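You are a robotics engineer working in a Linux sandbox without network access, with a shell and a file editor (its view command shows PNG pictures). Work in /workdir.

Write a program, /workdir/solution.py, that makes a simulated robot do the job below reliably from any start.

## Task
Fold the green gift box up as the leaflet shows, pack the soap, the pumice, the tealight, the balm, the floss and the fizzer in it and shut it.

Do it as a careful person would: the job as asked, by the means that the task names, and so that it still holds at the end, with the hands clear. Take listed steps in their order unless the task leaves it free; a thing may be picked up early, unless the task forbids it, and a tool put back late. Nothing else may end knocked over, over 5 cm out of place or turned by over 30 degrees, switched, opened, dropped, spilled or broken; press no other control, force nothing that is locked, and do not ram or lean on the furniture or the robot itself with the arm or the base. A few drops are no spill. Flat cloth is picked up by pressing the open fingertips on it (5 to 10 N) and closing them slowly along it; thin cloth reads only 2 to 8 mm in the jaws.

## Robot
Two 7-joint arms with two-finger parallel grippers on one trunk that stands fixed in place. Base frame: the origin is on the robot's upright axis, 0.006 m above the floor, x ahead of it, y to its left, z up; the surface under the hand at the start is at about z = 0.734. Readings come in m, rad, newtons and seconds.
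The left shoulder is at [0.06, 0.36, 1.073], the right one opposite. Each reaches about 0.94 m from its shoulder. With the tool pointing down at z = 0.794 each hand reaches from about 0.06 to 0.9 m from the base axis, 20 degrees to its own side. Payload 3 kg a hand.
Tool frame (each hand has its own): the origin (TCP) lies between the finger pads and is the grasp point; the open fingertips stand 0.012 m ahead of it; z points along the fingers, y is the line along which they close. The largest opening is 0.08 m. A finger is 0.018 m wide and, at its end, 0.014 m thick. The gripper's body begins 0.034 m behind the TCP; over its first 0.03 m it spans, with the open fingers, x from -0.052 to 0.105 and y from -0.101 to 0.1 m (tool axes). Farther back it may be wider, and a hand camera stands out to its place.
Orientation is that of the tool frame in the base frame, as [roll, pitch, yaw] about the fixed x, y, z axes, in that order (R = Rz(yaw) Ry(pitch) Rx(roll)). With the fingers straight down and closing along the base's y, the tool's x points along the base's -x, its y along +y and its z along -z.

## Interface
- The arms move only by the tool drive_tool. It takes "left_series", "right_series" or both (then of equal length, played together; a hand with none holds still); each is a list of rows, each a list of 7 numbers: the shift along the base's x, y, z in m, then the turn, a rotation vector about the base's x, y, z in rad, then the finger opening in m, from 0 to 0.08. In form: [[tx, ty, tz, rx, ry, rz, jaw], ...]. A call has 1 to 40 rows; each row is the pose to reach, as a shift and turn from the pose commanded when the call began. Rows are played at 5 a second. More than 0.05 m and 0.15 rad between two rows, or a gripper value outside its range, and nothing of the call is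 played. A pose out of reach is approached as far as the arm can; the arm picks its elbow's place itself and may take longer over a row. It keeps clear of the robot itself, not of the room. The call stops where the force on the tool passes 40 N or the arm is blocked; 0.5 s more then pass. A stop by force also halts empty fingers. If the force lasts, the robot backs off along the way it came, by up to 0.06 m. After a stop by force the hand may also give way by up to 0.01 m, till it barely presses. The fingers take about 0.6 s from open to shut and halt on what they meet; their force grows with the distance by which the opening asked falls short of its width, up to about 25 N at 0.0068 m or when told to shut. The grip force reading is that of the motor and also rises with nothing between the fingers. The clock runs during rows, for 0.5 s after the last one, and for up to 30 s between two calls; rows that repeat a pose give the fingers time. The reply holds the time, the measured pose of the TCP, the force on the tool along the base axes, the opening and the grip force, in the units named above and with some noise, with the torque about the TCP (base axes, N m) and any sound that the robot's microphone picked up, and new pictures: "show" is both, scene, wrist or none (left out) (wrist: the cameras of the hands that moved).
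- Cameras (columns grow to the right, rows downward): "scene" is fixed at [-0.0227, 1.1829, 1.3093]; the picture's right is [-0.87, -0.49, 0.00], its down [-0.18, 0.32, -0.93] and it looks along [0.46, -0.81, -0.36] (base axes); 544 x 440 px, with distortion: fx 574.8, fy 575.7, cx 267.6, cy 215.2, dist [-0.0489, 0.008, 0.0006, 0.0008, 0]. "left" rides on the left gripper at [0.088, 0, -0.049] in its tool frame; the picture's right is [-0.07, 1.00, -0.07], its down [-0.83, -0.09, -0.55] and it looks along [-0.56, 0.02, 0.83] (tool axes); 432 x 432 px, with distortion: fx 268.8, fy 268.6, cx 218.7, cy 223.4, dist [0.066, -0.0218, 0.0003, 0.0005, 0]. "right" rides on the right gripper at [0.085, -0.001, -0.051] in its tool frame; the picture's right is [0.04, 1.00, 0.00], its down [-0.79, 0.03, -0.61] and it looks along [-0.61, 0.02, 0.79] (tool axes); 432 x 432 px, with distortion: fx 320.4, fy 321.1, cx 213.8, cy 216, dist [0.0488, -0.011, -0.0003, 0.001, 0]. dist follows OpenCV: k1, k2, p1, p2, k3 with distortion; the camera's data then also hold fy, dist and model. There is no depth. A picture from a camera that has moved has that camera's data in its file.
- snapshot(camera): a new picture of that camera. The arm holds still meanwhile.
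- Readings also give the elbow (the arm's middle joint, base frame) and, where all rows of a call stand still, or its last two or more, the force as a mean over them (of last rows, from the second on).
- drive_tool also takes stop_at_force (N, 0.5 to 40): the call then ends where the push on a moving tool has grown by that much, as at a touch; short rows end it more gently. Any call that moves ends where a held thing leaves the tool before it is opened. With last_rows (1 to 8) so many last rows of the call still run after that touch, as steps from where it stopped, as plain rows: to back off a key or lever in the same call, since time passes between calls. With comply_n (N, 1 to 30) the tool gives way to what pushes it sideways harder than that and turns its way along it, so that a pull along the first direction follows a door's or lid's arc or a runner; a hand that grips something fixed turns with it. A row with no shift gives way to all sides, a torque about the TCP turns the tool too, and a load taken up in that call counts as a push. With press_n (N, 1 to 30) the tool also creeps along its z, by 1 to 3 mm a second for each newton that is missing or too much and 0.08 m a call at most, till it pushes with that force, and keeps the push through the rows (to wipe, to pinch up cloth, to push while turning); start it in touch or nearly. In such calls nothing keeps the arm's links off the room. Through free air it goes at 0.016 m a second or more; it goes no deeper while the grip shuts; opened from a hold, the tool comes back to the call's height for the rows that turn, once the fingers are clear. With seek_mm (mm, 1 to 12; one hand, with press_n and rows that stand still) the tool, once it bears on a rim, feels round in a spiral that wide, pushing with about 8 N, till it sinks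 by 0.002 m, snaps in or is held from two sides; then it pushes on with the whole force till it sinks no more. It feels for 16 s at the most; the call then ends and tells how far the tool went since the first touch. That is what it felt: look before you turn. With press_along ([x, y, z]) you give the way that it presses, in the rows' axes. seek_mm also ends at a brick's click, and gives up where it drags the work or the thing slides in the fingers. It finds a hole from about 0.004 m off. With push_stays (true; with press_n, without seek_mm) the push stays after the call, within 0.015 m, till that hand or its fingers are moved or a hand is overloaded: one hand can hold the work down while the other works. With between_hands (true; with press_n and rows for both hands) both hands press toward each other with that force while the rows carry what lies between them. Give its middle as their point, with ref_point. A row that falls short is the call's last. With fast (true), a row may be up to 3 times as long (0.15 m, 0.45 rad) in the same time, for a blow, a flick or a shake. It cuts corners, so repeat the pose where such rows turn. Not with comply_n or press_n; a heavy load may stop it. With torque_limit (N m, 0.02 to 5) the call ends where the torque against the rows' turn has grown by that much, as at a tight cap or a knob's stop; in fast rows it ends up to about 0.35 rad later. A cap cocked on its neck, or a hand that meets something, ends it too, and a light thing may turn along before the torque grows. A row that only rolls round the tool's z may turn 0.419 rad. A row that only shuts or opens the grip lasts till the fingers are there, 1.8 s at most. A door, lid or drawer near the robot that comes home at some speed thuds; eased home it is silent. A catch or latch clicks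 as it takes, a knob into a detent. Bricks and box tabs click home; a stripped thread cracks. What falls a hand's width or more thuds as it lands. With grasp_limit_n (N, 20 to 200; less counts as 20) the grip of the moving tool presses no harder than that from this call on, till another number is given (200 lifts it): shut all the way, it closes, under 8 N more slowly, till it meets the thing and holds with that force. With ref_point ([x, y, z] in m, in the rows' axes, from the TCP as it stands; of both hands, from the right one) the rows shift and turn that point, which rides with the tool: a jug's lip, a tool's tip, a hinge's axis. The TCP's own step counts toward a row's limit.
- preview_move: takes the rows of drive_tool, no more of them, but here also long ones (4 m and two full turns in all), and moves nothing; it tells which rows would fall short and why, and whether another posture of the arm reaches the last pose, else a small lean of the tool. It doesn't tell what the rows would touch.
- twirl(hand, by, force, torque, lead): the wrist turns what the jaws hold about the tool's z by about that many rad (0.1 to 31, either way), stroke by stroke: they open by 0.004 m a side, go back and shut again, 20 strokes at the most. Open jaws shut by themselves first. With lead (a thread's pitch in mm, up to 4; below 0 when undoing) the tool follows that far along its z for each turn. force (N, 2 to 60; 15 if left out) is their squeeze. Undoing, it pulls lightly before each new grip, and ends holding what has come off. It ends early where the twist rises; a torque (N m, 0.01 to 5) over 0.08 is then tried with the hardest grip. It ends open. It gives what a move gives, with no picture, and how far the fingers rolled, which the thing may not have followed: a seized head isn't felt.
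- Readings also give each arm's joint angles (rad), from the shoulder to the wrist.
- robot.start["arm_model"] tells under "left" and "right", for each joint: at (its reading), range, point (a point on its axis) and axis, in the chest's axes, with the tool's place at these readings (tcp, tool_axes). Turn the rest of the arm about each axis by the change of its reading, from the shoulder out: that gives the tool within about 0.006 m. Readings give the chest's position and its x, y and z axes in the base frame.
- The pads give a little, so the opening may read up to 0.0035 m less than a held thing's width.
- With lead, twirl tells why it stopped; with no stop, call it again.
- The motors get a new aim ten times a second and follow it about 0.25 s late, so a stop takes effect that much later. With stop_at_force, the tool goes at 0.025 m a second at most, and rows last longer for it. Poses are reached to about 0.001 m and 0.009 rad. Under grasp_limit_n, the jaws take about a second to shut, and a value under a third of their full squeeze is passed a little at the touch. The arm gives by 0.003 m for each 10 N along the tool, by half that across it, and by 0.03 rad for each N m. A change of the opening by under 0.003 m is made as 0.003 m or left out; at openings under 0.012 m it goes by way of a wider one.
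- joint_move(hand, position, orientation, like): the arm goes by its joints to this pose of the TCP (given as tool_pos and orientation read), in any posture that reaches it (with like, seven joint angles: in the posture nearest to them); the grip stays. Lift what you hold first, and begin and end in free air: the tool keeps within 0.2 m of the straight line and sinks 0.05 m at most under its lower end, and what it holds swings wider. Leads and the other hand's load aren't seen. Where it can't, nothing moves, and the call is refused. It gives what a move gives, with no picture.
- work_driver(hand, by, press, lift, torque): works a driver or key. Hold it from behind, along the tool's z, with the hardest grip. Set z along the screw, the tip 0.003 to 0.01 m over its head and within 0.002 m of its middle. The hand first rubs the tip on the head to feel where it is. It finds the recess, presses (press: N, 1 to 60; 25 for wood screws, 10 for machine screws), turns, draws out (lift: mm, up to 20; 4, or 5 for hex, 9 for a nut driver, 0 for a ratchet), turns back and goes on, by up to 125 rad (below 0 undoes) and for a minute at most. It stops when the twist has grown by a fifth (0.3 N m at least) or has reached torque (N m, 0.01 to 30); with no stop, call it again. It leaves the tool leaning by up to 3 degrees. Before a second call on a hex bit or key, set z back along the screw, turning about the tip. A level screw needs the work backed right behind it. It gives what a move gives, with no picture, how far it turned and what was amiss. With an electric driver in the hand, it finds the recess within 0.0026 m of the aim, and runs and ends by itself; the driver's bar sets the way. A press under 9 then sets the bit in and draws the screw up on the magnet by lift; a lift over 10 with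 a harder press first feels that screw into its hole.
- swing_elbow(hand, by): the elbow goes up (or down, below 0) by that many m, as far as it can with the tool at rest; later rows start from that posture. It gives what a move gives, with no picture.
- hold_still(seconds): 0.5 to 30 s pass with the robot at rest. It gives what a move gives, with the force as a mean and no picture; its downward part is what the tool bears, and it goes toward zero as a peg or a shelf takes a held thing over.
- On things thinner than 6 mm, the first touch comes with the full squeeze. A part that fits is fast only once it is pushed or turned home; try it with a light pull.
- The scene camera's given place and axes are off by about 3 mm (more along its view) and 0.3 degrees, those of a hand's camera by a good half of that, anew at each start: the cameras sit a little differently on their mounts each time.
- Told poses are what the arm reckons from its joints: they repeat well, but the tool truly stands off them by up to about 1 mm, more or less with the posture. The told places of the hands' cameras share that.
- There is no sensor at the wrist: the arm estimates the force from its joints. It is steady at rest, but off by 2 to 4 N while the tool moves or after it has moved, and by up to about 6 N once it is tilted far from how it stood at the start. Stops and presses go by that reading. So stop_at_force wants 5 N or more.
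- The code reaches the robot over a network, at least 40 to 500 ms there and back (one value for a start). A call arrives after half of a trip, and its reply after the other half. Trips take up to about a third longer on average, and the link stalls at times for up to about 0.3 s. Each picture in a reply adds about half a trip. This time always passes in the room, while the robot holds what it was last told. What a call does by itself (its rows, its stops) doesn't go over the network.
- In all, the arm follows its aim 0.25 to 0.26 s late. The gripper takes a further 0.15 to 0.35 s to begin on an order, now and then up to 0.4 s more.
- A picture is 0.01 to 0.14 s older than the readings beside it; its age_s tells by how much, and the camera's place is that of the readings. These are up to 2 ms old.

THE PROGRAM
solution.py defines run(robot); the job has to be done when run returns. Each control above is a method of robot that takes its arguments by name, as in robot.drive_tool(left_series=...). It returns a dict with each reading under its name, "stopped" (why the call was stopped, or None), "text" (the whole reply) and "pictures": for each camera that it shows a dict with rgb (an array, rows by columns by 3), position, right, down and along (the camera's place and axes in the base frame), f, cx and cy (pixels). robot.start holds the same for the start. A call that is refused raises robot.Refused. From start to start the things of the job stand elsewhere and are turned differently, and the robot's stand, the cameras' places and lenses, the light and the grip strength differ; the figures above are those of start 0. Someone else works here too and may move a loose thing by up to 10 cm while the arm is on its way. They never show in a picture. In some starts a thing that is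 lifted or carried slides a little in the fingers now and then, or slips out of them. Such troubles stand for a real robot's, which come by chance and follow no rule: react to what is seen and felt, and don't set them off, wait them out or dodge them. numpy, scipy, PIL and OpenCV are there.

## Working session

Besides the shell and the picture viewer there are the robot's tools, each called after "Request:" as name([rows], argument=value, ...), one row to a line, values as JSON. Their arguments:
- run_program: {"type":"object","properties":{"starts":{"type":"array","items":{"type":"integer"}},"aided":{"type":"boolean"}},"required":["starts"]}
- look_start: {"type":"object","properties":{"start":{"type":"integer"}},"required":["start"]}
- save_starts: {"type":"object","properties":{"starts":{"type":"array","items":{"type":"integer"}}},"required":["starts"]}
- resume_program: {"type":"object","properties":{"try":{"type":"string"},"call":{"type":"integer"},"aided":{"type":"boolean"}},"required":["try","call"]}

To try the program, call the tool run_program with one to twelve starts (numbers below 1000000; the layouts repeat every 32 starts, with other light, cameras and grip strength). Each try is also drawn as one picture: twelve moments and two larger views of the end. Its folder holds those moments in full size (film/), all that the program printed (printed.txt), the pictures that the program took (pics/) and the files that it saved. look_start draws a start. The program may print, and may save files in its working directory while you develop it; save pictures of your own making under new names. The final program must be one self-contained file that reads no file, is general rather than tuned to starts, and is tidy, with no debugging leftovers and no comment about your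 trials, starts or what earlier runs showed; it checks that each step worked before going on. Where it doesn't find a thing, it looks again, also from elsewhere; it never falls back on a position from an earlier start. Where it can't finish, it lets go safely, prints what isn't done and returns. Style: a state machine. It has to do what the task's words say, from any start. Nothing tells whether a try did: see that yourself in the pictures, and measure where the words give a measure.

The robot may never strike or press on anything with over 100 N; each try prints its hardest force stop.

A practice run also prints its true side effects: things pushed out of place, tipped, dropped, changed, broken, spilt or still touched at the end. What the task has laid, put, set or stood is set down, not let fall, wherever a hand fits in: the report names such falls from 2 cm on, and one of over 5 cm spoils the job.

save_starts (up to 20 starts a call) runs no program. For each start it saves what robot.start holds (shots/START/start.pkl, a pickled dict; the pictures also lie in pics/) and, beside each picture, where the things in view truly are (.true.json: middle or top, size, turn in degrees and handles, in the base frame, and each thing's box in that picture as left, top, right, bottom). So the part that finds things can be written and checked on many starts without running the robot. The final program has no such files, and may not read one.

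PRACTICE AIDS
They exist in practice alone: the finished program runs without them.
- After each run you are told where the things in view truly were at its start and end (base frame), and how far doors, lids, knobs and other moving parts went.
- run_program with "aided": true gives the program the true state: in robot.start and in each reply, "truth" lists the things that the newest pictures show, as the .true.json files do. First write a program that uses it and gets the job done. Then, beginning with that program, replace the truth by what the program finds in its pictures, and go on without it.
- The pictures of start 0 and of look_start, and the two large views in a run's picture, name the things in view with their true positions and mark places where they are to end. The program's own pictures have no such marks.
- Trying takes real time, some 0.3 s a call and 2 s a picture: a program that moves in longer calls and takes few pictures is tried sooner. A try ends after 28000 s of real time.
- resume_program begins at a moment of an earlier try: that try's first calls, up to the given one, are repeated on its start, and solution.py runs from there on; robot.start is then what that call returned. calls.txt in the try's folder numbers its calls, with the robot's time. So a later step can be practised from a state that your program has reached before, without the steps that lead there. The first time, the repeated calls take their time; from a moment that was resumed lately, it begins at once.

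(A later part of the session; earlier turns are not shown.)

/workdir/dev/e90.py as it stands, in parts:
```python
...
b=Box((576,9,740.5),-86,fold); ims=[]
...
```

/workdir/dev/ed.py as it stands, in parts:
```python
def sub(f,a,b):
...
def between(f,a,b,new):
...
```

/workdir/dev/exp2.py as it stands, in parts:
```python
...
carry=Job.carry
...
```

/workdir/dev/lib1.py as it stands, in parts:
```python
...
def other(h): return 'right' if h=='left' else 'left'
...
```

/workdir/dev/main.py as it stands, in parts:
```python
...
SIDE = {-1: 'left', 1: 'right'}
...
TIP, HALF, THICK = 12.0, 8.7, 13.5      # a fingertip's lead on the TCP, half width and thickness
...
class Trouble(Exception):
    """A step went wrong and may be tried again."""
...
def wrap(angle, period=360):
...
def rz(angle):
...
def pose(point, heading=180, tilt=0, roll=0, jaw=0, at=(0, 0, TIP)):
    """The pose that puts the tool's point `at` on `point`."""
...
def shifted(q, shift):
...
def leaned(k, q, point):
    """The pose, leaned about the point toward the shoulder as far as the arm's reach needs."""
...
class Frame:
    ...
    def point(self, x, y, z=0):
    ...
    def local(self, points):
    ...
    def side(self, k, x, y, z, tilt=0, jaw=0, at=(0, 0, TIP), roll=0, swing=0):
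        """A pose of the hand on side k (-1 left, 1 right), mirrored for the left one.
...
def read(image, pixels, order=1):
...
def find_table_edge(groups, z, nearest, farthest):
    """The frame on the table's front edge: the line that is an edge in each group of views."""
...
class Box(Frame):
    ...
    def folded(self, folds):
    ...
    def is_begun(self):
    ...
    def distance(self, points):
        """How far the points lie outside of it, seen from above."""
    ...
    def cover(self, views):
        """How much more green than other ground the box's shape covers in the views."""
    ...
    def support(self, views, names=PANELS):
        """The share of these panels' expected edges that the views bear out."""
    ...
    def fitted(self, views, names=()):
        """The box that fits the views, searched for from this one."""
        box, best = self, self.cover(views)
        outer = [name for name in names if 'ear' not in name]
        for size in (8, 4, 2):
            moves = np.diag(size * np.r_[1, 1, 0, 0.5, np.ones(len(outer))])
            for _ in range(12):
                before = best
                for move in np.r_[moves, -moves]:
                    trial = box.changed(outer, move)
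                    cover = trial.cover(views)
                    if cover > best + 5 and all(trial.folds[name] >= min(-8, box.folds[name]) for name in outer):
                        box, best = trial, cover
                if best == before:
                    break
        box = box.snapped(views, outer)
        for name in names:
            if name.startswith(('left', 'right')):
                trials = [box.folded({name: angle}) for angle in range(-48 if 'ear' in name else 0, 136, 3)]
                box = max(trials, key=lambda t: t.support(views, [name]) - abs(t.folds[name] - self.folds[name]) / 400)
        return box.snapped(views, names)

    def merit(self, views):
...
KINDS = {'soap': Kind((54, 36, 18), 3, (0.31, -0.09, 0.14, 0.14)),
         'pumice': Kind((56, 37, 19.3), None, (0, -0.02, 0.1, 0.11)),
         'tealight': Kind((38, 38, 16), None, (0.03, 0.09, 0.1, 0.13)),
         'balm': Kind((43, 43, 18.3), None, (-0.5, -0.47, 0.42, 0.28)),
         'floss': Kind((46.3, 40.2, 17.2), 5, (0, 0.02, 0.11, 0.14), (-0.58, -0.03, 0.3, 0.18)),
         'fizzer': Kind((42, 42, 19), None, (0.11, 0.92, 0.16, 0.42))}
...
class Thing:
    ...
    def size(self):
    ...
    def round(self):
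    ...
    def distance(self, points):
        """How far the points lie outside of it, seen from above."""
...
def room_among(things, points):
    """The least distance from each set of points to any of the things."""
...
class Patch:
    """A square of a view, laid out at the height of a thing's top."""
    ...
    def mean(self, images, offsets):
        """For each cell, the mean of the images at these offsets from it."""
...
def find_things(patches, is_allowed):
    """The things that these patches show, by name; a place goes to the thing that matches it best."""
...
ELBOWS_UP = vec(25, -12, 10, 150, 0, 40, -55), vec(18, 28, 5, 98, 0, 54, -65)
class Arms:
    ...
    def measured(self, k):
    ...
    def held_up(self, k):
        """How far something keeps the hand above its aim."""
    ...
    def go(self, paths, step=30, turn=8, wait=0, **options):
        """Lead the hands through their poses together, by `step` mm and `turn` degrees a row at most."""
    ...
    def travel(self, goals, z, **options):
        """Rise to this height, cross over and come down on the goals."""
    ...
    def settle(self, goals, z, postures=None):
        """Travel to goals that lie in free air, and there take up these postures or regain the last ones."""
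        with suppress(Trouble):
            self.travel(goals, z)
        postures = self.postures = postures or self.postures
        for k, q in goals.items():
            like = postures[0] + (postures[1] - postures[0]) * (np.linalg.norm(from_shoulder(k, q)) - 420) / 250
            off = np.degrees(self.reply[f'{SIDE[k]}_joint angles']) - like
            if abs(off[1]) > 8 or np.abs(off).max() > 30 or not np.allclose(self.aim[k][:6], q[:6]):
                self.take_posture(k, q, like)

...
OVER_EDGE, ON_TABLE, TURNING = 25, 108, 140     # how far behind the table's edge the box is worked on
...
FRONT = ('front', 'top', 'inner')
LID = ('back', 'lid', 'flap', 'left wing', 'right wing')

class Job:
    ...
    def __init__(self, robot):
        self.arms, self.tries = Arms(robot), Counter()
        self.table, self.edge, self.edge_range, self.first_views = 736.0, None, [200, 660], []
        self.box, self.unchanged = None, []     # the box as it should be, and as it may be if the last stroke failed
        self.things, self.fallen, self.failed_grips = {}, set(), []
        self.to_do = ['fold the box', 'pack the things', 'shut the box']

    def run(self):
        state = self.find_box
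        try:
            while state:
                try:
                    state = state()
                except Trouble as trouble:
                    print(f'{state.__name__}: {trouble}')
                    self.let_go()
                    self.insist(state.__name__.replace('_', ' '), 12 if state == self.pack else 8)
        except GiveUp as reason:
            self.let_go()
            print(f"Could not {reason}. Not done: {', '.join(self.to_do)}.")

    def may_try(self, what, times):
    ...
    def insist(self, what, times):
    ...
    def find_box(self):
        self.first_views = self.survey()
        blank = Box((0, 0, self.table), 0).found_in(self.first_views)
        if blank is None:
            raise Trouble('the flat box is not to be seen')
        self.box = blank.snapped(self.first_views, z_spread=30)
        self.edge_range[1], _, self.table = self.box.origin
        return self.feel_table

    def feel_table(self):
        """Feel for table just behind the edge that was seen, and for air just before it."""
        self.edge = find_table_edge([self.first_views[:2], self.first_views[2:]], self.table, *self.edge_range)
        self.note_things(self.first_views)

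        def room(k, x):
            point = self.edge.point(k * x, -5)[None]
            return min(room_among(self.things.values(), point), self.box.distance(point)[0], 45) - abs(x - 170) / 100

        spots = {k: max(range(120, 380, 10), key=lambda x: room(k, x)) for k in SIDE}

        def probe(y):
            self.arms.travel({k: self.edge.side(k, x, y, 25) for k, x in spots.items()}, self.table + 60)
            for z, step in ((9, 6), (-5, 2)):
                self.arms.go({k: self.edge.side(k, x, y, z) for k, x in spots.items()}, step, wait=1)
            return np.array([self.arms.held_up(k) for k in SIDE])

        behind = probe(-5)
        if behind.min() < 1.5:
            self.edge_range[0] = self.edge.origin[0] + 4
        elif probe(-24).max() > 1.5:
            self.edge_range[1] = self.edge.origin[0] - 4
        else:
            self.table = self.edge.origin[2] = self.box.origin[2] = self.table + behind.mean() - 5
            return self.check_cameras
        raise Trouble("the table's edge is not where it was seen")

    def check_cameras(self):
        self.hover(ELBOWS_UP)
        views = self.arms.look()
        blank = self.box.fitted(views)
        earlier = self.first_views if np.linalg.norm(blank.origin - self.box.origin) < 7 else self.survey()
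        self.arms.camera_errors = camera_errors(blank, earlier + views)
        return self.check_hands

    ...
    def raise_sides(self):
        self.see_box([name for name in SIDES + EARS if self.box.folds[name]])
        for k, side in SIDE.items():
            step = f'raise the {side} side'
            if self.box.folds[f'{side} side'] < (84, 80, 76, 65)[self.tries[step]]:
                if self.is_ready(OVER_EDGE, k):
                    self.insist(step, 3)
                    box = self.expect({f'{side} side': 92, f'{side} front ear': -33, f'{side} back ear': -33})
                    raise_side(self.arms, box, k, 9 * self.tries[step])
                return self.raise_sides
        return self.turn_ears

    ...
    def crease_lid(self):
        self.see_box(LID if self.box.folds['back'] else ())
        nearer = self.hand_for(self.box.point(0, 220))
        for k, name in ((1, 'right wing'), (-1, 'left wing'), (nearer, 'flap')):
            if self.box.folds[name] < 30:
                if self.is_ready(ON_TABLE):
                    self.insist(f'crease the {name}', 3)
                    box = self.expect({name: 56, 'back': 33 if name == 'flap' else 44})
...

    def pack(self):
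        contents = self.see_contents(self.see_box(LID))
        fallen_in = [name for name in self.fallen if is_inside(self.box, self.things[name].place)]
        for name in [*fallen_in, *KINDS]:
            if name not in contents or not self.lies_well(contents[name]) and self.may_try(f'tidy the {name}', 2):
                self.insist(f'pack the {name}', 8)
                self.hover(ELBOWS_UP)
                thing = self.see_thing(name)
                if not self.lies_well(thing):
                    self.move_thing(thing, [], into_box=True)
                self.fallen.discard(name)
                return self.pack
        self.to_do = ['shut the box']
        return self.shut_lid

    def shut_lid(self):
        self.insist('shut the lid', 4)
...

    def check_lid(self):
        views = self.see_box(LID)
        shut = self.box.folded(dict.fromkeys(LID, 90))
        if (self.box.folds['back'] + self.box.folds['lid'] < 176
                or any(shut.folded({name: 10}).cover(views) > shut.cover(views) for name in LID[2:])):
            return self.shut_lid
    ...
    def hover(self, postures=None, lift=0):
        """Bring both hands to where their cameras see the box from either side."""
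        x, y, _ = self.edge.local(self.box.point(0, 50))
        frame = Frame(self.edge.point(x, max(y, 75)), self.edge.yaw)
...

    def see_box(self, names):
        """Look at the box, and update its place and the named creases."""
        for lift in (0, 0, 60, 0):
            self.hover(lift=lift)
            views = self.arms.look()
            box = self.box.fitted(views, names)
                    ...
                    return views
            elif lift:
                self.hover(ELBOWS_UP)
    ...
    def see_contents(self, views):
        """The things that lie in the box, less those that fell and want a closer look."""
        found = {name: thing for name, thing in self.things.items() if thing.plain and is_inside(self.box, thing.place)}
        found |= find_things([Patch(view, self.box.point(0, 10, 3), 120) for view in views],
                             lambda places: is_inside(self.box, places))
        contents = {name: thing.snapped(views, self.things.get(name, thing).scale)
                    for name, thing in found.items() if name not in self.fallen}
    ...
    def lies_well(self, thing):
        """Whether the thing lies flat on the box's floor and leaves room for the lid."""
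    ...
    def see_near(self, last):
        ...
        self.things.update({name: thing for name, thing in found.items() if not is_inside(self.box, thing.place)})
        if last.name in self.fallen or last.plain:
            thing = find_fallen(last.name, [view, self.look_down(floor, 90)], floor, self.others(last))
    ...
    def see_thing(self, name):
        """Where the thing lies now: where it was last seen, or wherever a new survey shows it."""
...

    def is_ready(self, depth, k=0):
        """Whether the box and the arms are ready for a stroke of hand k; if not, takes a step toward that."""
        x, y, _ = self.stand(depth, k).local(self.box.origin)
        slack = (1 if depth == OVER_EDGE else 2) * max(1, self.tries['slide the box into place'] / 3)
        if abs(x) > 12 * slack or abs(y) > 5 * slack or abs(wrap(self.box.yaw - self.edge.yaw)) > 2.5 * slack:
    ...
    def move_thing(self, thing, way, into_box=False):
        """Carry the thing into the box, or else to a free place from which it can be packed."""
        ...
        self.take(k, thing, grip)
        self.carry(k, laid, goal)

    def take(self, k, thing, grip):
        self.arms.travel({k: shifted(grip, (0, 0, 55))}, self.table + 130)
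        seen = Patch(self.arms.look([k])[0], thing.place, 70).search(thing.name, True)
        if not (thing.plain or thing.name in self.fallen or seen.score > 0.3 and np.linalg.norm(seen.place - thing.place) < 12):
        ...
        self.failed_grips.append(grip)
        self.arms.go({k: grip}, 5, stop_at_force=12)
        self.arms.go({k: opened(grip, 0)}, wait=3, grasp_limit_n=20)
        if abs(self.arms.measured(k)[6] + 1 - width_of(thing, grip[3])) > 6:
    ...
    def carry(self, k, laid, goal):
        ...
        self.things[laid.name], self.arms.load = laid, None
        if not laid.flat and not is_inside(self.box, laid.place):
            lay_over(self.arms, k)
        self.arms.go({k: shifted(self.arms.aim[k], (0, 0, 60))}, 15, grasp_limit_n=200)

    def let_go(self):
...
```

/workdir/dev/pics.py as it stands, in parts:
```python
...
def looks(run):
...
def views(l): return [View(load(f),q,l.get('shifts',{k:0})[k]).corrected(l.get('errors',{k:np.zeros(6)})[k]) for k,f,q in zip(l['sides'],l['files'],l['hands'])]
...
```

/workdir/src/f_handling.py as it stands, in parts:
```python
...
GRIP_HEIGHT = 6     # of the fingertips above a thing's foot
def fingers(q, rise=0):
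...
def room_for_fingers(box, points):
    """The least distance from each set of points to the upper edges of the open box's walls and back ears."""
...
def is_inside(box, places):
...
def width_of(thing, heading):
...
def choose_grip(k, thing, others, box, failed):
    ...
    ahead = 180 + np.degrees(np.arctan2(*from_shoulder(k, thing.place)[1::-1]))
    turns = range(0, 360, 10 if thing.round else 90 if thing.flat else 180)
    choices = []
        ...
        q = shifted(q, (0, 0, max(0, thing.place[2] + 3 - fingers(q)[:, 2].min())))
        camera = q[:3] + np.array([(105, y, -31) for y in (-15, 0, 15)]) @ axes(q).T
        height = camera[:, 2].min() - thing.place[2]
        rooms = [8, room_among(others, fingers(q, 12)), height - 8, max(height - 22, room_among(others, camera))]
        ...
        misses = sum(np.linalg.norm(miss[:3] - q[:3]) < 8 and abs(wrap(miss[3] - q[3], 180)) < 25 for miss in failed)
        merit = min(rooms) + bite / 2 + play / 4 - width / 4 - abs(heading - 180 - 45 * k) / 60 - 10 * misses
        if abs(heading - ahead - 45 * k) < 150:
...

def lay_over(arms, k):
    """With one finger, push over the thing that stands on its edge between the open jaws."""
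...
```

View /tmp/m.png

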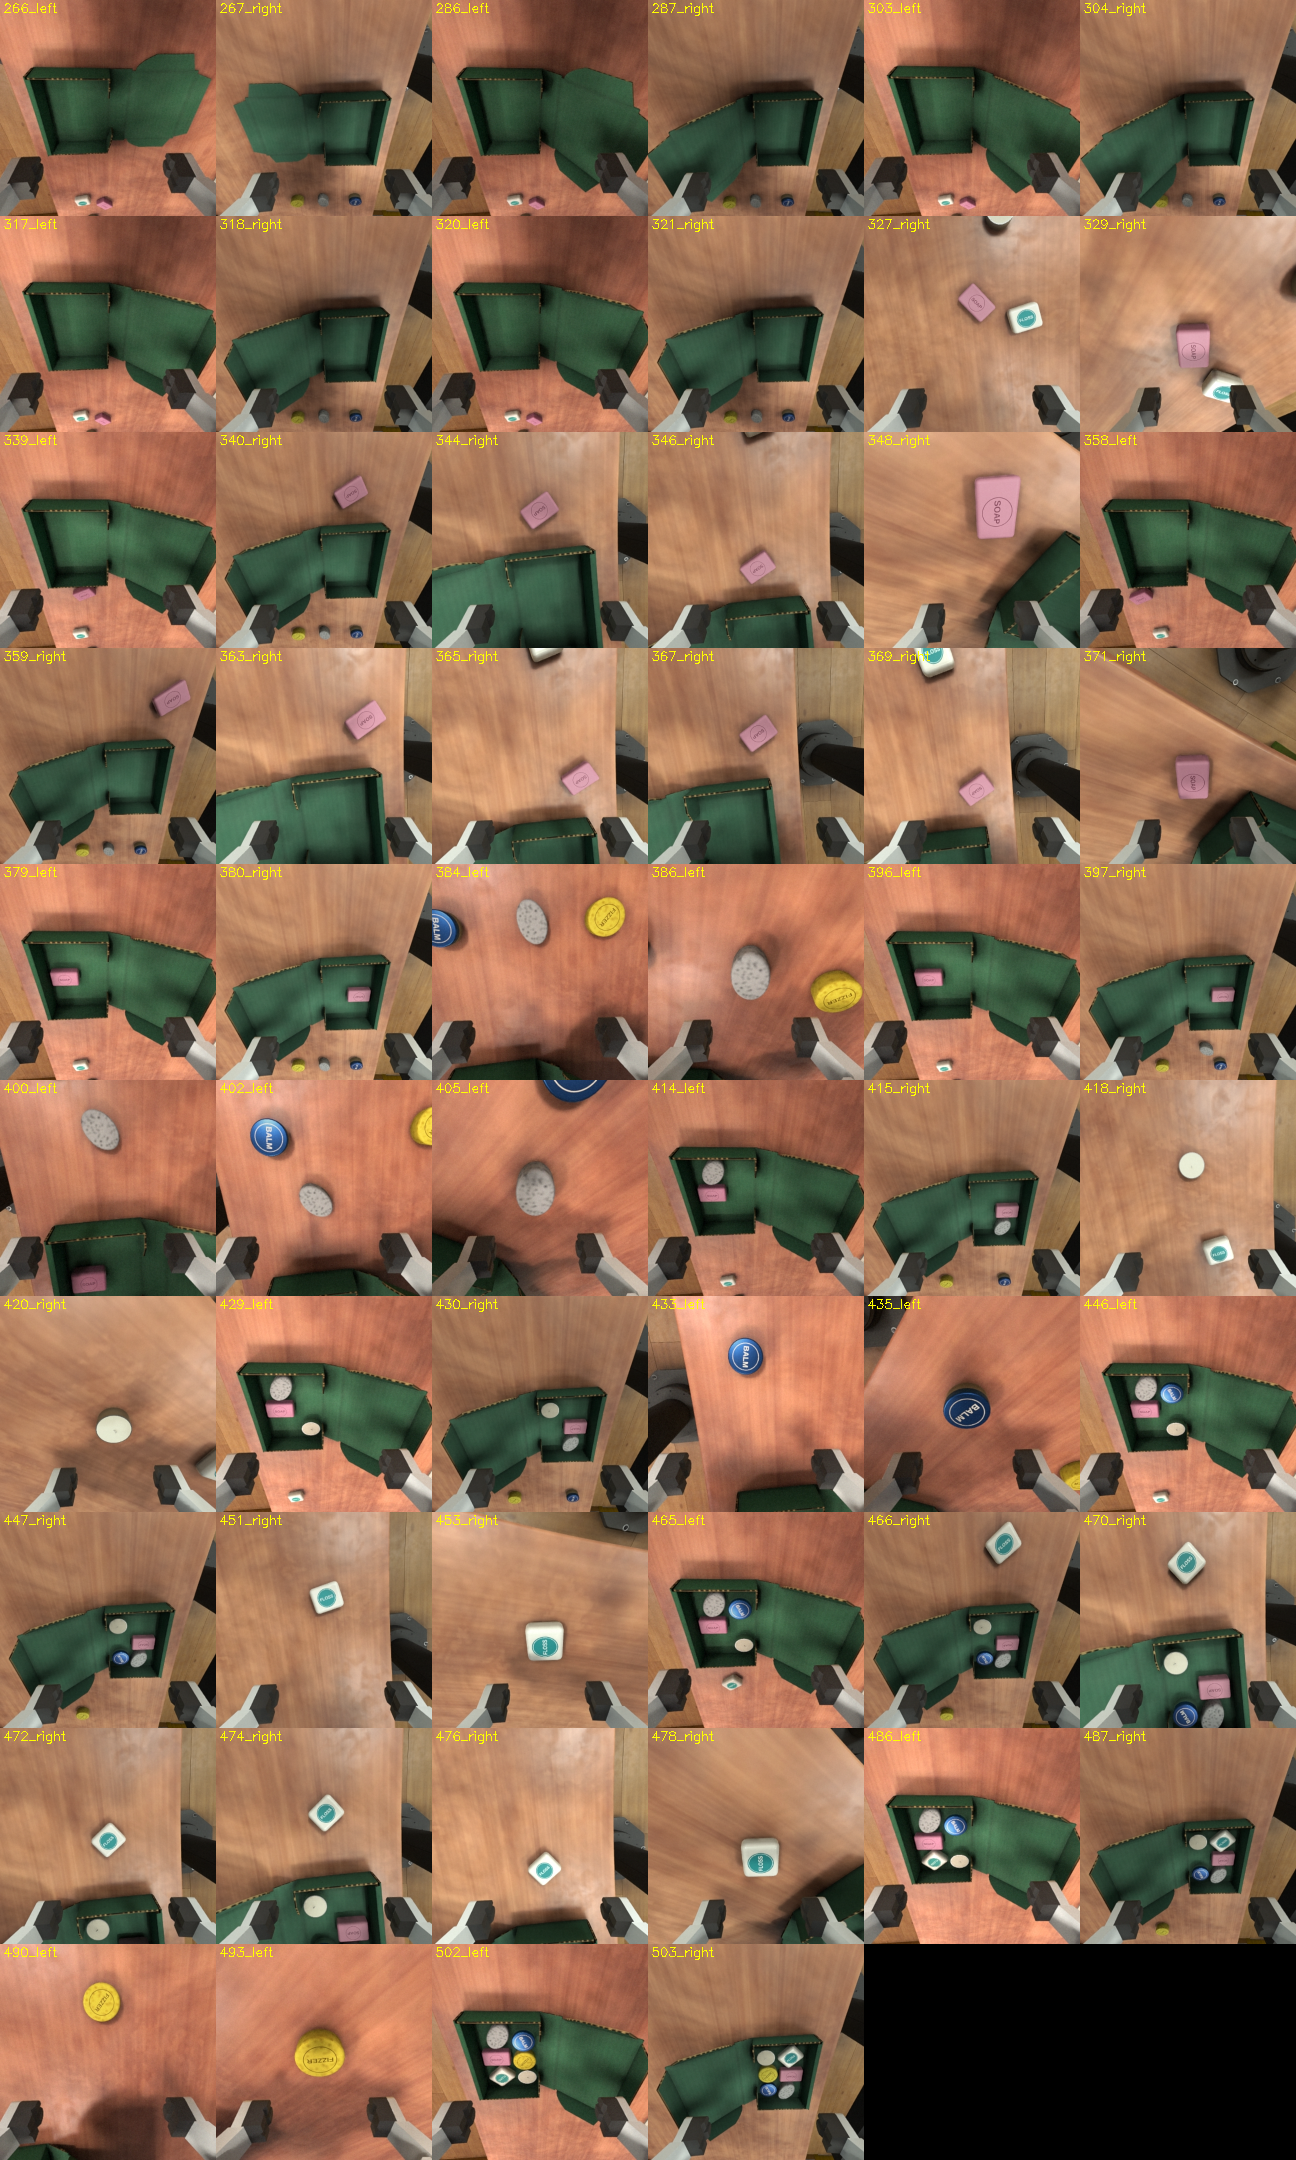

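```bash
cd /workdir/dev && cat ed.py && cat exp2.py && cat > /tmp/p.py <<'E'
from ed import *
sub('b',"if name.startswith(('left', 'right')):","if name.startswith(('left', 'right', 'flap')):")
sub('g',"self.table, self.edge, self.edge_range, self.first_views = 736.0, None, [200, 660], []","self.table, self.edge, self.edge_range, self.first_views = 736.0, None, None, []")
sub('g',"""        self.edge_range[1], _, self.table = self.box.origin
""","""        self.edge_range, self.table = [200, self.box.origin[0]], self.box.origin[2]
        del self.tries['feel for the edge']
""")
sub('g',"""        self.edge = find_table_edge(""","""        if not self.may_try('feel for the edge', 3):
            return self.find_box
        self.edge = find_table_edge(""")
between('g',"        def probe(y):","    def check_cameras",'''        def touches(y, *depths):
            self.arms.travel({k: self.edge.side(k, x, y, 25) for k, x in spots.items()}, self.table + 60)
            self.arms.go({k: self.edge.side(k, x, y, 10) for k, x in spots.items()}, 6)
            for depth in depths:
                self.arms.go({k: self.edge.side(k, x, y, -depth) for k, x in spots.items()}, 2, wait=1)
                if max(map(self.arms.held_up, SIDE)) > 3.5:
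                    break
            return [self.arms.held_up(k) > 1.5 for k in SIDE]

        if not all(touches(-5, 3, 6, 9, 12)):
            self.edge_range[0] = self.edge.origin[0] + 4
            raise Trouble("the table's edge is farther than it looked")
        self.table = self.edge.origin[2] = self.box.origin[2] = np.mean([self.arms.measured(k)[2] for k in SIDE]) - TIP
        if any(touches(-24, 5)):
            self.edge_range[1] = self.edge.origin[0] - 4
            raise Trouble("the table's edge is nearer than it looked")
        return self.check_cameras

''')
between('g',"    def pack(self):","    def shut_lid",'''    def pack(self):
        contents = self.see_contents(self.see_box(LID))
        fallen_in = [name for name in self.fallen if is_inside(self.box, self.things[name].place)]
        for name in [*fallen_in, *KINDS]:
            if name not in contents or not self.lies_well(contents[name]) and self.may_try(f'tidy the {name}', 2):
                self.insist(f'pack the {name}', 10)
                self.hover(ELBOWS_UP)
                thing = self.see_thing(name)
                if not self.lies_well(thing) or name in self.fallen and self.may_try(f'lay the {name} anew', 2):
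                    self.move_thing(thing, [], into_box=True)
                self.fallen.discard(name)
                return self.pack
        self.to_do = ['shut the box']
        return self.shut_lid if self.is_ready(ON_TABLE, slack=5) else self.pack

''')
sub('g',"def is_ready(self, depth, k=0):","def is_ready(self, depth, k=0, slack=2):")
sub('g',"slack = (1 if depth == OVER_EDGE else 2) * max(1,","slack *= max(1,")
sub('g',"self.is_ready(OVER_EDGE, k):","self.is_ready(OVER_EDGE, k, slack=1):")
sub('g',"12 if state == self.pack else 8","24 if state == self.pack else 10")
between('g',"        found = {name: thing for name, thing in self.things.items() if thing.plain","        contents = {name",'''        found = find_things([Patch(view, self.box.point(0, 10, 3), 120) for view in views],
                            lambda places: is_inside(self.box, places))
        found |= {name: thing for name, thing in self.things.items() if thing.plain and is_inside(self.box, thing.place)}
''')
sub('g',"if last.name in self.fallen or last.plain:","if last.name in self.fallen or last.plain or is_inside(self.box, floor):")
sub('g',"""        self.arms.go({k: grip}, 5, stop_at_force=12)
""","""        with suppress(Trouble):
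            self.arms.go({k: grip}, 5, stop_at_force=12)
        if np.linalg.norm((self.arms.aim[k] - grip)[:3]) > 5:
            raise Trouble(f'the fingers find no room beside the {thing.name}')
        grip = self.arms.aim[k]
""")
sub('g',"""        if not laid.flat and not is_inside(self.box, laid.place):
            lay_over(self.arms, k)
        self.arms.go({k: shifted(self.arms.aim[k], (0, 0, 60))}, 15, grasp_limit_n=200)
""","""        self.arms.go({k: shifted(self.arms.aim[k], (0, 0, 60))}, 15, grasp_limit_n=200)
""")
sub('g',"""        self.carry(k, laid, goal)

""","""        self.carry(k, laid, goal)
        if not laid.flat:
            lay_over(self.arms, k, laid)

""")
between('f',"    turns = range(0, 360","        camera = ",'''    turns = range(0, 360, 10 if thing.round else 90)
    choices = []
    for turn, play, aside in itertools.product(turns, (18, 8), [0] if thing.flat else (0, -4, 4)):
        heading = ahead + 45 * k + wrap(thing.yaw + turn - ahead - 45 * k)
        height = GRIP_HEIGHT if thing.flat else thing.size[2] / 2 - 5 if turn % 180 else thing.size[2] - 12
        width, tips = width_of(thing, heading), thing.place + rz(heading) @ (aside, 0, height)
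        q = leaned(k, pose(tips, heading, jaw=width + play), tips)
        q = shifted(q, (0, 0, max(0, thing.place[2] + 3 - fingers(q)[:, 2].min())))
''')
between('f',"        height = camera[:, 2]","        bite = ",'''        clearance = camera[:, 2].min() - thing.place[2]
        neighbours = [other for other in others if other.place[2] + other.size[2] > tips[2] - 2]
        rooms = [8, room_among(neighbours, fingers(q, 12)), clearance - 8, max(clearance - 22, room_among(others, camera))]
        at_rim = fingers(q, np.clip(box.origin[2] + 35 - tips[2], 0, 26))
        if is_inside(box, thing.place):
            rooms.append(room_for_fingers(box, at_rim))
        elif box.is_begun():
            rooms.append(box.distance(at_rim).min())
''')
sub('f',"merit = min(rooms) + bite / 2 + play / 4 - width / 4 - abs(heading - 180 - 45 * k) / 60 - 10 * misses",
"""merit = (min(rooms) + min(bite, 12) / 2 + (play - width - abs(aside)) / 4
                 - abs(heading - 180 - 45 * k) / 60 - 10 * misses)""")
s=open('../src/f_handling.py').read(); s=s[:s.index('def lay_over')]+'''def lay_over(arms, k, thing):
    """Tip a thing that stands on its edge onto its face, away from the table's edge."""
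    def pushing(along, up=0):
        tips = thing.place + rz(wrap(thing.yaw + 90, 180)) @ (along, 0, thing.size[2] - 7 + up)
        return pose(tips, *arms.aim[k][3:6])

    arms.go({k: [pushing(-36, 25), pushing(-36)]}, 12)
    arms.go({k: [pushing(10), pushing(10, 25)]}, 5)


'''
open('../src/f_handling.py','w').write(s)
E
cp /tmp/p.py p_.py && python p_.py && ./use "" && cat > evflap.py <<'E'
from pics import *
import sys,os
from multiprocessing import Pool
def f(run):
    out=[]
    for l in looks(run):
        if l['by']=='see_box' and l['names'] and 'flap' in l['names']:
            vs=views(l); b=max([o.fitted(vs,LID) for o in [l['box']]+l['unchanged']],key=lambda b:b.merit(vs))
            if l['unchanged']: out.append(f"{b.folds['flap']:.0f}/{l['T']['flap']['now']:.0f}"+(f" sum {b.folds['back']+b.folds['lid']:.1f}" if b.folds['back']>70 else ''))
    return run,out
runs=[r for r in sorted(os.listdir('../runs')) if r[:3] in ('060','063','066') and os.path.exists(f'../runs/{r}/looks.pkl')]
with Pool(4) as p:
    for r in p.imap(f,runs): print(*r)
E
nproc; time python evflap.py
```

```text
def sub(f,a,b):
    import glob
    f=glob.glob(f'/workdir/src/{f}_*.py')[0] if len(f)==1 else '/workdir/'+f
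    s=open(f).read(); assert s.count(a)==1,(f,s.count(a),a); open(f,'w').write(s.replace(a,b))
def between(f,a,b,new):
    import glob
    f=glob.glob(f'/workdir/src/{f}_*.py')[0] if len(f)==1 else '/workdir/'+f
    s=open(f).read(); i=s.index(a); j=s.index(b,i+1); open(f,'w').write(s[:i]+new+s[j:])
import shim,main
from main import *
DROPS={}
carry=Job.carry
def carryx(self,k,laid,goal):
    d=DROPS.get(laid.name)
    if not d or not is_inside(self.box,laid.place): return carry(self,k,laid,goal)
    x,y=d.pop(0); x*=k if abs(x)>70 else 1
    start, lead = opened(self.arms.aim[k], 0), goal[:3] - laid.place
    self.arms.go({k: [np.r_[point + lead, start[3:]] for point in lift_way(self.box, k, start[:3] - lead)]+[np.r_[self.box.point(k*140,0,48)+lead,goal[3:]],np.r_[self.box.point(x,y,48)+lead,goal[3:]]]}, 24)
    print('DROP',laid.name,x,y); self.arms.go({k:opened(self.arms.aim[k],self.arms.measured(k)[6]+6)},wait=4)
    raise Trouble('let go on purpose')
Job.carry=carryx
fall=main.find_fallen
def ff(name,views,floor,others):
    t=fall(name,views,floor,others); job=sys._getframe(1).f_locals['self']; u=job.arms.robot.T[name]
    print('FALLEN',job.arms.robot.n,name,job.box.local(t.place),t.face,t.plain,f'{t.score:.2f}','true',job.box.local(1000*np.array(u['centre'])),u['tilt'],name in job.arms.robot.fresh); return t
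import sys; main.find_fallen=ff
2
python3.13: can't open file '/workdir/dev/evflap.py': [Errno 2] No such file or directory

real	0m0.015s
user	0m0.010s
sys	0m0.005s
```

```bash
cd /workdir/dev && sed -i 's/; python -m pyflakes main.py 2>\/dev\/null//' use && cat > evflap.py <<'E'
from pics import *
import sys,os
from multiprocessing import Pool
def f(run):
    out=[]
    for l in looks(run):
        if l['by']=='see_box' and l['names'] and 'flap' in l['names'] and l['unchanged']:
            vs=views(l); b=max([o.fitted(vs,LID) for o in [l['box']]+l['unchanged']],key=lambda b:b.merit(vs))
            out.append(f"{b.folds['flap']:.0f}/{l['T']['flap']['now']:.0f}"+(f" sum {b.folds['back']+b.folds['lid']:.1f}" if b.folds['back']>70 else ''))
            if len(out)==2: out[-1]+=f" (if expected: {b.folded({'flap':56}).fitted(vs,LID).folds['flap']:.0f})"
    return run,out
runs=[r for r in sorted(os.listdir('../runs')) if r[:3] in ('060','063','066') and os.path.exists(f'../runs/{r}/looks.pkl')]
with Pool(2) as p:
    for r in p.imap(f,runs): print(*r)
E
time OMP_NUM_THREADS=1 python evflap.py; python e90.py | tail -6
```

```text
060_start11 ['2/0', '2/1 (if expected: 2)', '54/56', '65/86 sum 177.8']
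060_start14 ['4/0', '-4/1 (if expected: -4)', '55/56', '39/86 sum 178.9']
060_start6 ['3/0', '3/1 (if expected: -1)', '54/57', '45/86 sum 178.7']
060_start9 ['3/0', '1/1 (if expected: 1)', '55/56', '90/86 sum 179.2']
063_start33 ['-8/0', '-10/1 (if expected: -10)', '46/52', '48/53', '47/53']
063_start35 ['16/1', '4/1 (if expected: 31)', '53/54', '90/86 sum 179.5']
063_start37 ['5/0', '6/1 (if expected: -1)', '55/57', '55/57', '39/86 sum 178.7']
063_start40 ['-14/1', '4/2 (if expected: 28)', '51/57', '52/57', '52/57']
063_start47 ['-4/1', '6/1 (if expected: 5)', '54/57', '39/86 sum 178.8']
063_start50 ['1/2', '4/2 (if expected: 4)', '54/57', '90/86 sum 178.7']
063_start61 ['2/1', '2/1 (if expected: 1)', '52/55', '90/86 sum 179.4']
063_start62 ['0/0', '0/1 (if expected: 57)', '57/56', '90/86 sum 178.9']
066_start40 ['-4/2', '0/1 (if expected: -1)', '53/57', '90/86 sum 179.2']
066_start44 ['8/2', '4/2 (if expected: 4)', '43/48', '90/86 sum 178.4']
066_start45 ['63/1', '64/1 (if expected: 64)', '70/58', '90/86 sum 179.1']
066_start48 ['1/0', '-9/1 (if expected: 4)', '52/55', '42/86 sum 179.1']
066_start49 ['14/2', '16/2 (if expected: 18)', '52/56', '90/86 sum 179.3']
066_start51 ['66/0', '61/1 (if expected: 60)', '66/57', '45/86 sum 179.5']
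066_start52 ['3/0', '3/0 (if expected: 3)', '54/57', '90/85 sum 178.9']
066_start62 ['0/0', '0/1 (if expected: 57)', '57/57', '90/86 sum 178.8']
284 56 [576.6   7.7 740.5] [28, 5, 57, 56, 55] 19998 0.74 34789
284 28 [576.6   7.7 740.5] [28, 5, 57, 56, 55] 19999 0.74 34791
284 0 [576.6   7.7 740.5] [28, 5, 57, 56, 55] 19999 0.74 34791
298 56 [576.    8.1 740.5] [28, 5, 56, 56, 55] 20131 0.73 34804
298 28 [576.    8.1 740.5] [28, 5, 56, 56, 55] 20131 0.73 34804
298 0 [576.    8.1 740.5] [28, 5, 56, 56, 55] 20131 0.73 34804
real	1m4.847s
user	2m7.454s
sys	0m0.215s
```

```bash
cd /workdir/dev && cat > p_.py <<'E'
from ed import *
sub('g',"x, y, _ = self.edge.local(self.box.point(0, 50))","x, y, _ = self.edge.local(self.box.point(0, 50 + 0.7 * lift))")
sub('g','"""Bring both hands to where their cameras see the box from either side."""','"""Bring both hands to where their cameras see the box from either side; lifted, they see all of the lid."""')
sub('g',"def see_box(self, names):","def see_box(self, names, lift=0):")
sub('g',"""        for lift in (0, 0, 60, 0):
            self.hover(lift=lift)
""","""        for attempt in range(4):
            self.hover(lift=60 if attempt == 2 else lift)
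""")
sub('g',"elif lift:","elif attempt == 2:")
sub('g',"""        self.see_box(LID if self.box.folds['back'] else ())
""","""        if self.box.folds['flap']:
            self.see_box(LID, lift=50)
        else:
            self.see_box(HINGES + WINGS if self.box.folds['back'] else ())
""")
sub('g',"LID = ('back', 'lid', 'flap', 'left wing', 'right wing')","HINGES, WINGS = ('back', 'lid'), ('left wing', 'right wing')\nLID = (*HINGES, *WINGS, 'flap')")
sub('g',"self.see_contents(self.see_box(LID))","self.see_contents(self.see_box(HINGES))")
sub('g',"views = self.see_box(LID)","views = self.see_box(HINGES)")
sub('g',"for name in LID[2:])","for name in (*WINGS, 'flap'))")
E
python p_.py; ./use ""; cat > evlid.py <<'E'
from pics import *
import sys,os
from multiprocessing import Pool
def f(run):
    l=looks(run)[-1]
    if l['T']['lid']['now']<80: return run,None
    vs=views(l); b=max([o.fitted(vs,HINGES) for o in [l['box']]+l['unchanged']],key=lambda b:b.merit(vs))
    shut=b.folded(dict.fromkeys(LID,90))
    return run,f"{b.folds['back']:.1f} sum {b.folds['back']+b.folds['lid']:.1f} sup {b.support(vs):.2f}",[round(shut.cover(vs)-shut.folded({n:10}).cover(vs)) for n in (*WINGS,'flap')]
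runs=[r for r in sorted(os.listdir('../runs')) if r[:3] in ('060','063','066') and os.path.exists(f'../runs/{r}/looks.pkl')]
with Pool(2) as p:
    for r in p.imap(f,runs): print(*r)
E
OMP_NUM_THREADS=1 python evlid.py; cat s
```

```text
060_start11 89.5 sum 179.6 sup 0.81 [387, 405, 863]
060_start14 86.0 sum 178.9 sup 0.82 [419, 450, 865]
060_start6 84.2 sum 178.4 sup 0.81 [423, 407, 857]
060_start9 90.5 sum 179.2 sup 0.82 [464, 504, 998]
063_start33 None
063_start35 85.9 sum 179.5 sup 0.83 [423, 426, 785]
063_start37 84.9 sum 178.6 sup 0.81 [382, 423, 761]
063_start40 None
063_start47 85.0 sum 178.8 sup 0.83 [360, 377, 723]
063_start50 85.2 sum 178.7 sup 0.84 [459, 632, 1075]
063_start61 89.2 sum 179.5 sup 0.76 [410, 498, 881]
063_start62 85.5 sum 178.9 sup 0.85 [534, 593, 1044]
066_start40 86.0 sum 179.1 sup 0.82 [407, 422, 814]
066_start44 85.3 sum 178.3 sup 0.72 [455, 451, 966]
066_start45 89.4 sum 179.2 sup 0.79 [427, 506, 900]
066_start48 91.3 sum 179.1 sup 0.76 [388, 423, 892]
066_start49 85.4 sum 178.9 sup 0.80 [572, 408, 917]
066_start51 87.7 sum 179.5 sup 0.77 [419, 431, 879]
066_start52 85.0 sum 178.9 sup 0.72 [508, 514, 1038]
066_start62 85.2 sum 178.8 sup 0.86 [507, 615, 1051]
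#!/usr/bin/env python3
# short log: only unusual lines.  s [n runs | run names]
import sys,os,re
R='/workdir/runs/'; a=sys.argv[1:] or ['1']; ds=sorted(os.listdir(R))
ds=ds[-int(a[0]):] if len(a[0])<3 else [d for d in ds if d[:3] in a]
for d in ds:
    print('==',d); out=[]
    for l in open(R+d+'/log.txt'):
        l=l.rstrip(); m=re.search(r'> (\w+) (\d+) t\d+  box sup ([\d.]+)(?: err \[\s*(\S+)\s+(\S+)\s*\] (\S+))? at',l)
        if m:
            bad=float(m[3])<.68 or m[4] and (max(abs(float(m[4])),abs(float(m[5])))>3.5 or abs(float(m[6]))>1.5) or any(abs(int(x)-int(y))>(30 if n in('to','in','fl') else 14) for n,x,y in re.findall(r'(\w+) (-?\d+)/(-?\d+)',l)) or m[1]=='check_lid'
            out.append('\n'+l+'\n' if bad else ''.join(re.findall(r'\[-?1 err [^]]*\]\]',l))+m[2]); continue
        m=re.search(r'  (\w+) (-?1)? F (\d+) (\d+) ?(.*)$',l)
        if m:
            if m[1]!='set_down' or max(int(m[3]),int(m[4]))>6: out.append(''.join(re.findall(r'> \w+ (\d+) ',l))+m[1].upper()[:6]+(m[2] or '')+(f'(F{m[3]},{m[4]})' if max(int(m[3]),int(m[4]))>24 or m[1]=='set_down' else '')+(f'={m[5]}' if m[5] else ''))
            continue
        m=re.match(r'  slot .* room (\S+)',l)
        if m and float(m[1])>1: continue
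        if l.startswith('  saw') or l.startswith('  in:'):
            ps=re.findall(r'(\w+) ([\d.]+) e\[\s*(\S+)\s+(\S+)\s*\]([^;]*)',l)
            bad=[' '.join(p) for p in ps if float(p[1])<.45 or max(abs(float(p[2])),abs(float(p[3])))>3.5 or 'TILT' in p[4] or '(' in p[4] or re.search(r'r(-\d+|0)\b',p[4])]
            if l.startswith('  saw'): out.append(l[6:10])
            if bad: out.append('{'+';'.join(bad)+'}')
            continue
        l=l.replace('; the commanded pose is now the measured one','').replace(' (the readings are from after the stop)','').replace('the force on the tool passed its limit','F').replace('> find_box 0 t0','').replace("'",'')
        out.append('click' if 'click' in l else '\n'+l[:260]+'\n')
    print(re.sub(r'\n *\n','\n',' '.join(out)).strip())
```

```bash
cd /workdir; dev/drops 066_start45 269 "soap=[(80,0)],pumice=[(100,0)],tealight=[(85,20)],balm=[(-5,-15)],floss=[(35,-18)],fizzer=[(99,10)]"; cat solution.py
```

```text
import sys; sys.path.insert(0,'/workdir/dev')
import shim,exp2; exp2.DROPS.update(soap=[(80,0)],pumice=[(100,0)],tealight=[(85,20)],balm=[(-5,-15)],floss=[(35,-18)],fizzer=[(99,10)])
def run(robot): shim.run(robot,resume=('066_start45',269))
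```

Request:
resume_program(try="066_start45", call=269, aided=true)

```text
start 45: the program ran to its end; ended at 1267 s after 407 calls; force stops 0; side effects: none; picture: runs/069_start45/film.png
truly, at the start (base frame, m): green gift box middle [0.533, -0.126, 0.747], turned -80.0 degrees; soap middle [0.725, -0.306, 0.755], turned -114.0 degrees; green gift box inside top [0.534, -0.126, 0.748], turned -80.0 degrees; pumice middle [0.543, -0.299, 0.754], turned 10.0 degrees; tealight middle [0.62, 0.235, 0.753], turned 91.0 degrees; balm middle [0.585, 0.107, 0.755], turned -56.0 degrees; floss middle [0.64, -0.297, 0.754], turned -60.0 degrees; fizzer middle [0.437, 0.213, 0.755], turned 12.0 degrees; green gift box right front ear middle [0.468, -0.249, 0.747], turned to 0.0 degrees (shut 90.0, open 0.0); green gift box right side middle [0.551, -0.236, 0.747], turned to 0.0 degrees (shut 90.0, open 0.0); green gift box wall top middle [0.428, -0.144, 0.747], turned to -0.0 degrees (shut 90.0, open 0.0); green gift box front wall middle [0.451, -0.14, 0.747], turned to -0.0 degrees (shut 90.0, open 0.0); green gift box inner wall middle [0.407, -0.148, 0.747], turned to -0.0 degrees (shut 90.0, open 0.0); green gift box right back ear middle [0.632, -0.221, 0.747], turned to 0.0 degrees (shut 90.0, open 0.0); green gift box left lid wing middle [0.677, 0.0, 0.747], turned to 0.0 degrees (shut 90.0, open 0.0); green gift box back wall middle [0.615, -0.113, 0.747], turned to -0.0 degrees (shut 90.0, open 0.0)
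truly, at the end (base frame, m): green gift box middle [0.684, 0.159, 0.747], turned -78.0 degrees; soap middle [0.657, 0.161, 0.758], turned -168.0 degrees; green gift box inside top [0.686, 0.16, 0.748], turned -78.0 degrees; pumice middle [0.653, 0.208, 0.757], turned 77.0 degrees; tealight middle [0.703, 0.247, 0.767], turned 16.0 degrees; balm middle [0.707, 0.181, 0.758], turned 14.0 degrees; floss middle [0.593, 0.279, 0.754], turned -123.0 degrees; fizzer middle [0.458, 0.277, 0.755], turned 13.0 degrees; green gift box left lid wing middle [0.79, 0.281, 0.823], turned to 49.3 degrees (shut 90.0, open 0.0); green gift box right lid wing middle [0.83, 0.095, 0.824], turned to 56.3 degrees (shut 90.0, open 0.0); green gift box lid flap middle [0.855, 0.197, 0.869], turned to 56.9 degrees (shut 90.0, open 0.0); green gift box lid middle [0.816, 0.189, 0.814], turned to 0.0 degrees (shut 90.0, open 0.0); green gift box right side middle [0.704, 0.07, 0.766], turned to 90.2 degrees (shut 90.0, open 0.0); green gift box left back ear middle [0.73, 0.241, 0.766], turned to 86.0 degrees (shut 90.0, open 0.0); green gift box right back ear middle [0.76, 0.105, 0.766], turned to 85.9 degrees (shut 90.0, open 0.0); green gift box left side middle [0.664, 0.249, 0.766], turned to 90.0 degrees (shut 90.0, open 0.0)
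truly, parts that move: green gift box right front ear turns from 90 (shut) to 0 (open) degrees: 0 at the start, 0 to 89.5 on the way, 89.5 at the end; green gift box right side turns from 90 (shut) to 0 (open) degrees: 0 at the start, 0 to 90.3 on the way, 90.2 at the end; green gift box wall top turns from 90 (shut) to 0 (open) degrees: -0 at the start, -0 to 83.3 on the way, 83.3 at the end; green gift box front wall turns from 90 (shut) to 0 (open) degrees: -0 at the start, -0 to 89.2 on the way, 89.2 at the end; green gift box inner wall turns from 90 (shut) to 0 (open) degrees: -0 at the start, -0 to 95.5 on the way, 95.5 at the end; green gift box right back ear turns from 90 (shut) to 0 (open) degrees: 0 at the start, 0 to 85.9 on the way, 85.9 at the end; green gift box left lid wing turns from 90 (shut) to 0 (open) degrees: 0 at the start, 0 to 56.7 on the way, 49.3 at the end; green gift box back wall turns from 90 (shut) to 0 (open) degrees: -0 at the start, -0 to 43.4 on the way, 43.3 at the end
```

```bash
cd /workdir && dev/s 1
```

```text
== 069_start45
269 soap 
   LEFT 282
pack: stopped in row 5 (right hand): the held thing left the tool
 287 
FALLEN 295 soap [315.7 229.5  -0. ] (0, 1, 2) True 0.94 true [316.6 230.4   9.4] 0 True
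FALLEN 299 soap [316.  229.7  -0. ] (0, 1, 2) True 0.98 true [316.6 230.4   9.4] 0 True
 soap {soap 0.98 -0.7 0.6  0 w-0 ((0, 1, 2), 0)} 307 pumi 
DROP pumice 100 0
pack: let go on purpose
 324 
FALLEN 332 pumice [ 25.3 -11.1  -0. ] (1, 2, 0) True 0.53 true [151.2  51.7   8.4] 180 True
FALLEN 336 pumice [ 40.3 -75.9   3. ] (0, 2, 1) True 0.53 true [151.2  51.7   8.4] 180 True
FALLEN 340 pumice [  31. -113.   -0.] (1, 2, 0) True 0.40 true [151.2  51.7   8.4] 180 True
FALLEN 363 pumice [151.7  51.1  -0. ] (0, 1, 2) True 0.99 true [151.2  51.7   8.4] 180 True
 pumi {pumi 0.99 -0.6 -0.5  -0 w-1 TILT180 ((0, 1, 2), 0)} 371 {pumi 4.07 0.7 0.1  -3 w-1 TILT180 r5} teal 
DROP tealight -85 20
pack: let go on purpose
 388 {pumi 4.07 0.1 -0.5  -2 w-1 TILT180 r6} 
FALLEN 396 tealight [-78.4  40.8   3. ] (0, 2, 1) True 0.86 true [-77.8  40.5  21.4] 87 True
 teal {teal 0.86 0.3 0.6  -7 w-22 TILT87 ((0, 2, 1), 3)} 
pack: the fingers find no room beside the tealight
 403 {pumi 4.07 -0. 0.1  -3 w-1 TILT180 r6} 
FALLEN 411 tealight [-77.9  43.3   3. ] (0, 2, 1) True 0.86 true [-77.8  40.6  21.4] 87 True
 teal {teal 0.86 2.7 0.2  -7 w-22 TILT87 ((0, 2, 1), 3)} 
pack: the fingers find no room beside the tealight
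 418 {pumi 4.07 -0. -0.  -2 w-1 TILT180 r6} 
FALLEN 426 tealight [-78.1  43.8   3. ] (0, 2, 1) True 0.87 true [-77.9  40.8  21.4] 87 True
 teal {teal 0.87 3. 0.3  -6 w-22 TILT87 ((0, 2, 1), 3)} 441 {teal 0.68 -0.6 -3.6  w1 TILT87 r-12} 
FALLEN 458 tealight [-80.9  43.9   3. ] (0, 2, 1) True 0.63 true [-80.2  41.   21.4] 87 True
 teal {teal 0.63 2.8 0.9  -1 w-22 TILT87 ((0, 2, 1), 3)} 469 {teal 0.67 -0.2 -3.1  w2 TILT89 r-14} 
FALLEN 480 tealight [-82.1  42.2   3. ] (0, 2, 1) True 0.77 true [-81.7  39.4  21.4] 89 True
 teal {teal 0.77 2.7 0.8  1 w-22 TILT89 ((0, 2, 1), 3)} 491 {teal 0.56 0.3 -2.7  w2 TILT88 r-14} balm 
DROP balm -5 -15
pack: let go on purpose
 508 {teal 0.58 0.1 -2.7  w2 TILT88 r-14} 
FALLEN 516 balm [  0.7 -24.2  21. ] (0, 1, 2) False 0.89 true [ -0.4 -24.6  30.4] 0 True
 balm {balm 0.89 0.5 -1.  w1 ((0, 1, 2), 21)} 524 flos 
DROP floss 35 -18
pack: let go on purpose
 541 
FALLEN 549 floss [ 43.4 -13.4   3. ] (0, 1, 2) False 0.98 true [ 42.9 -13.6  11.4] 0 True
 flos 557 flos 571 flos 585 flos 599 flos 613 flos 627 flos 641 flos 655 flos 669 
Could not pack the floss. Not done: pack the things, shut the box.
end 676 1267 cpu 38
```

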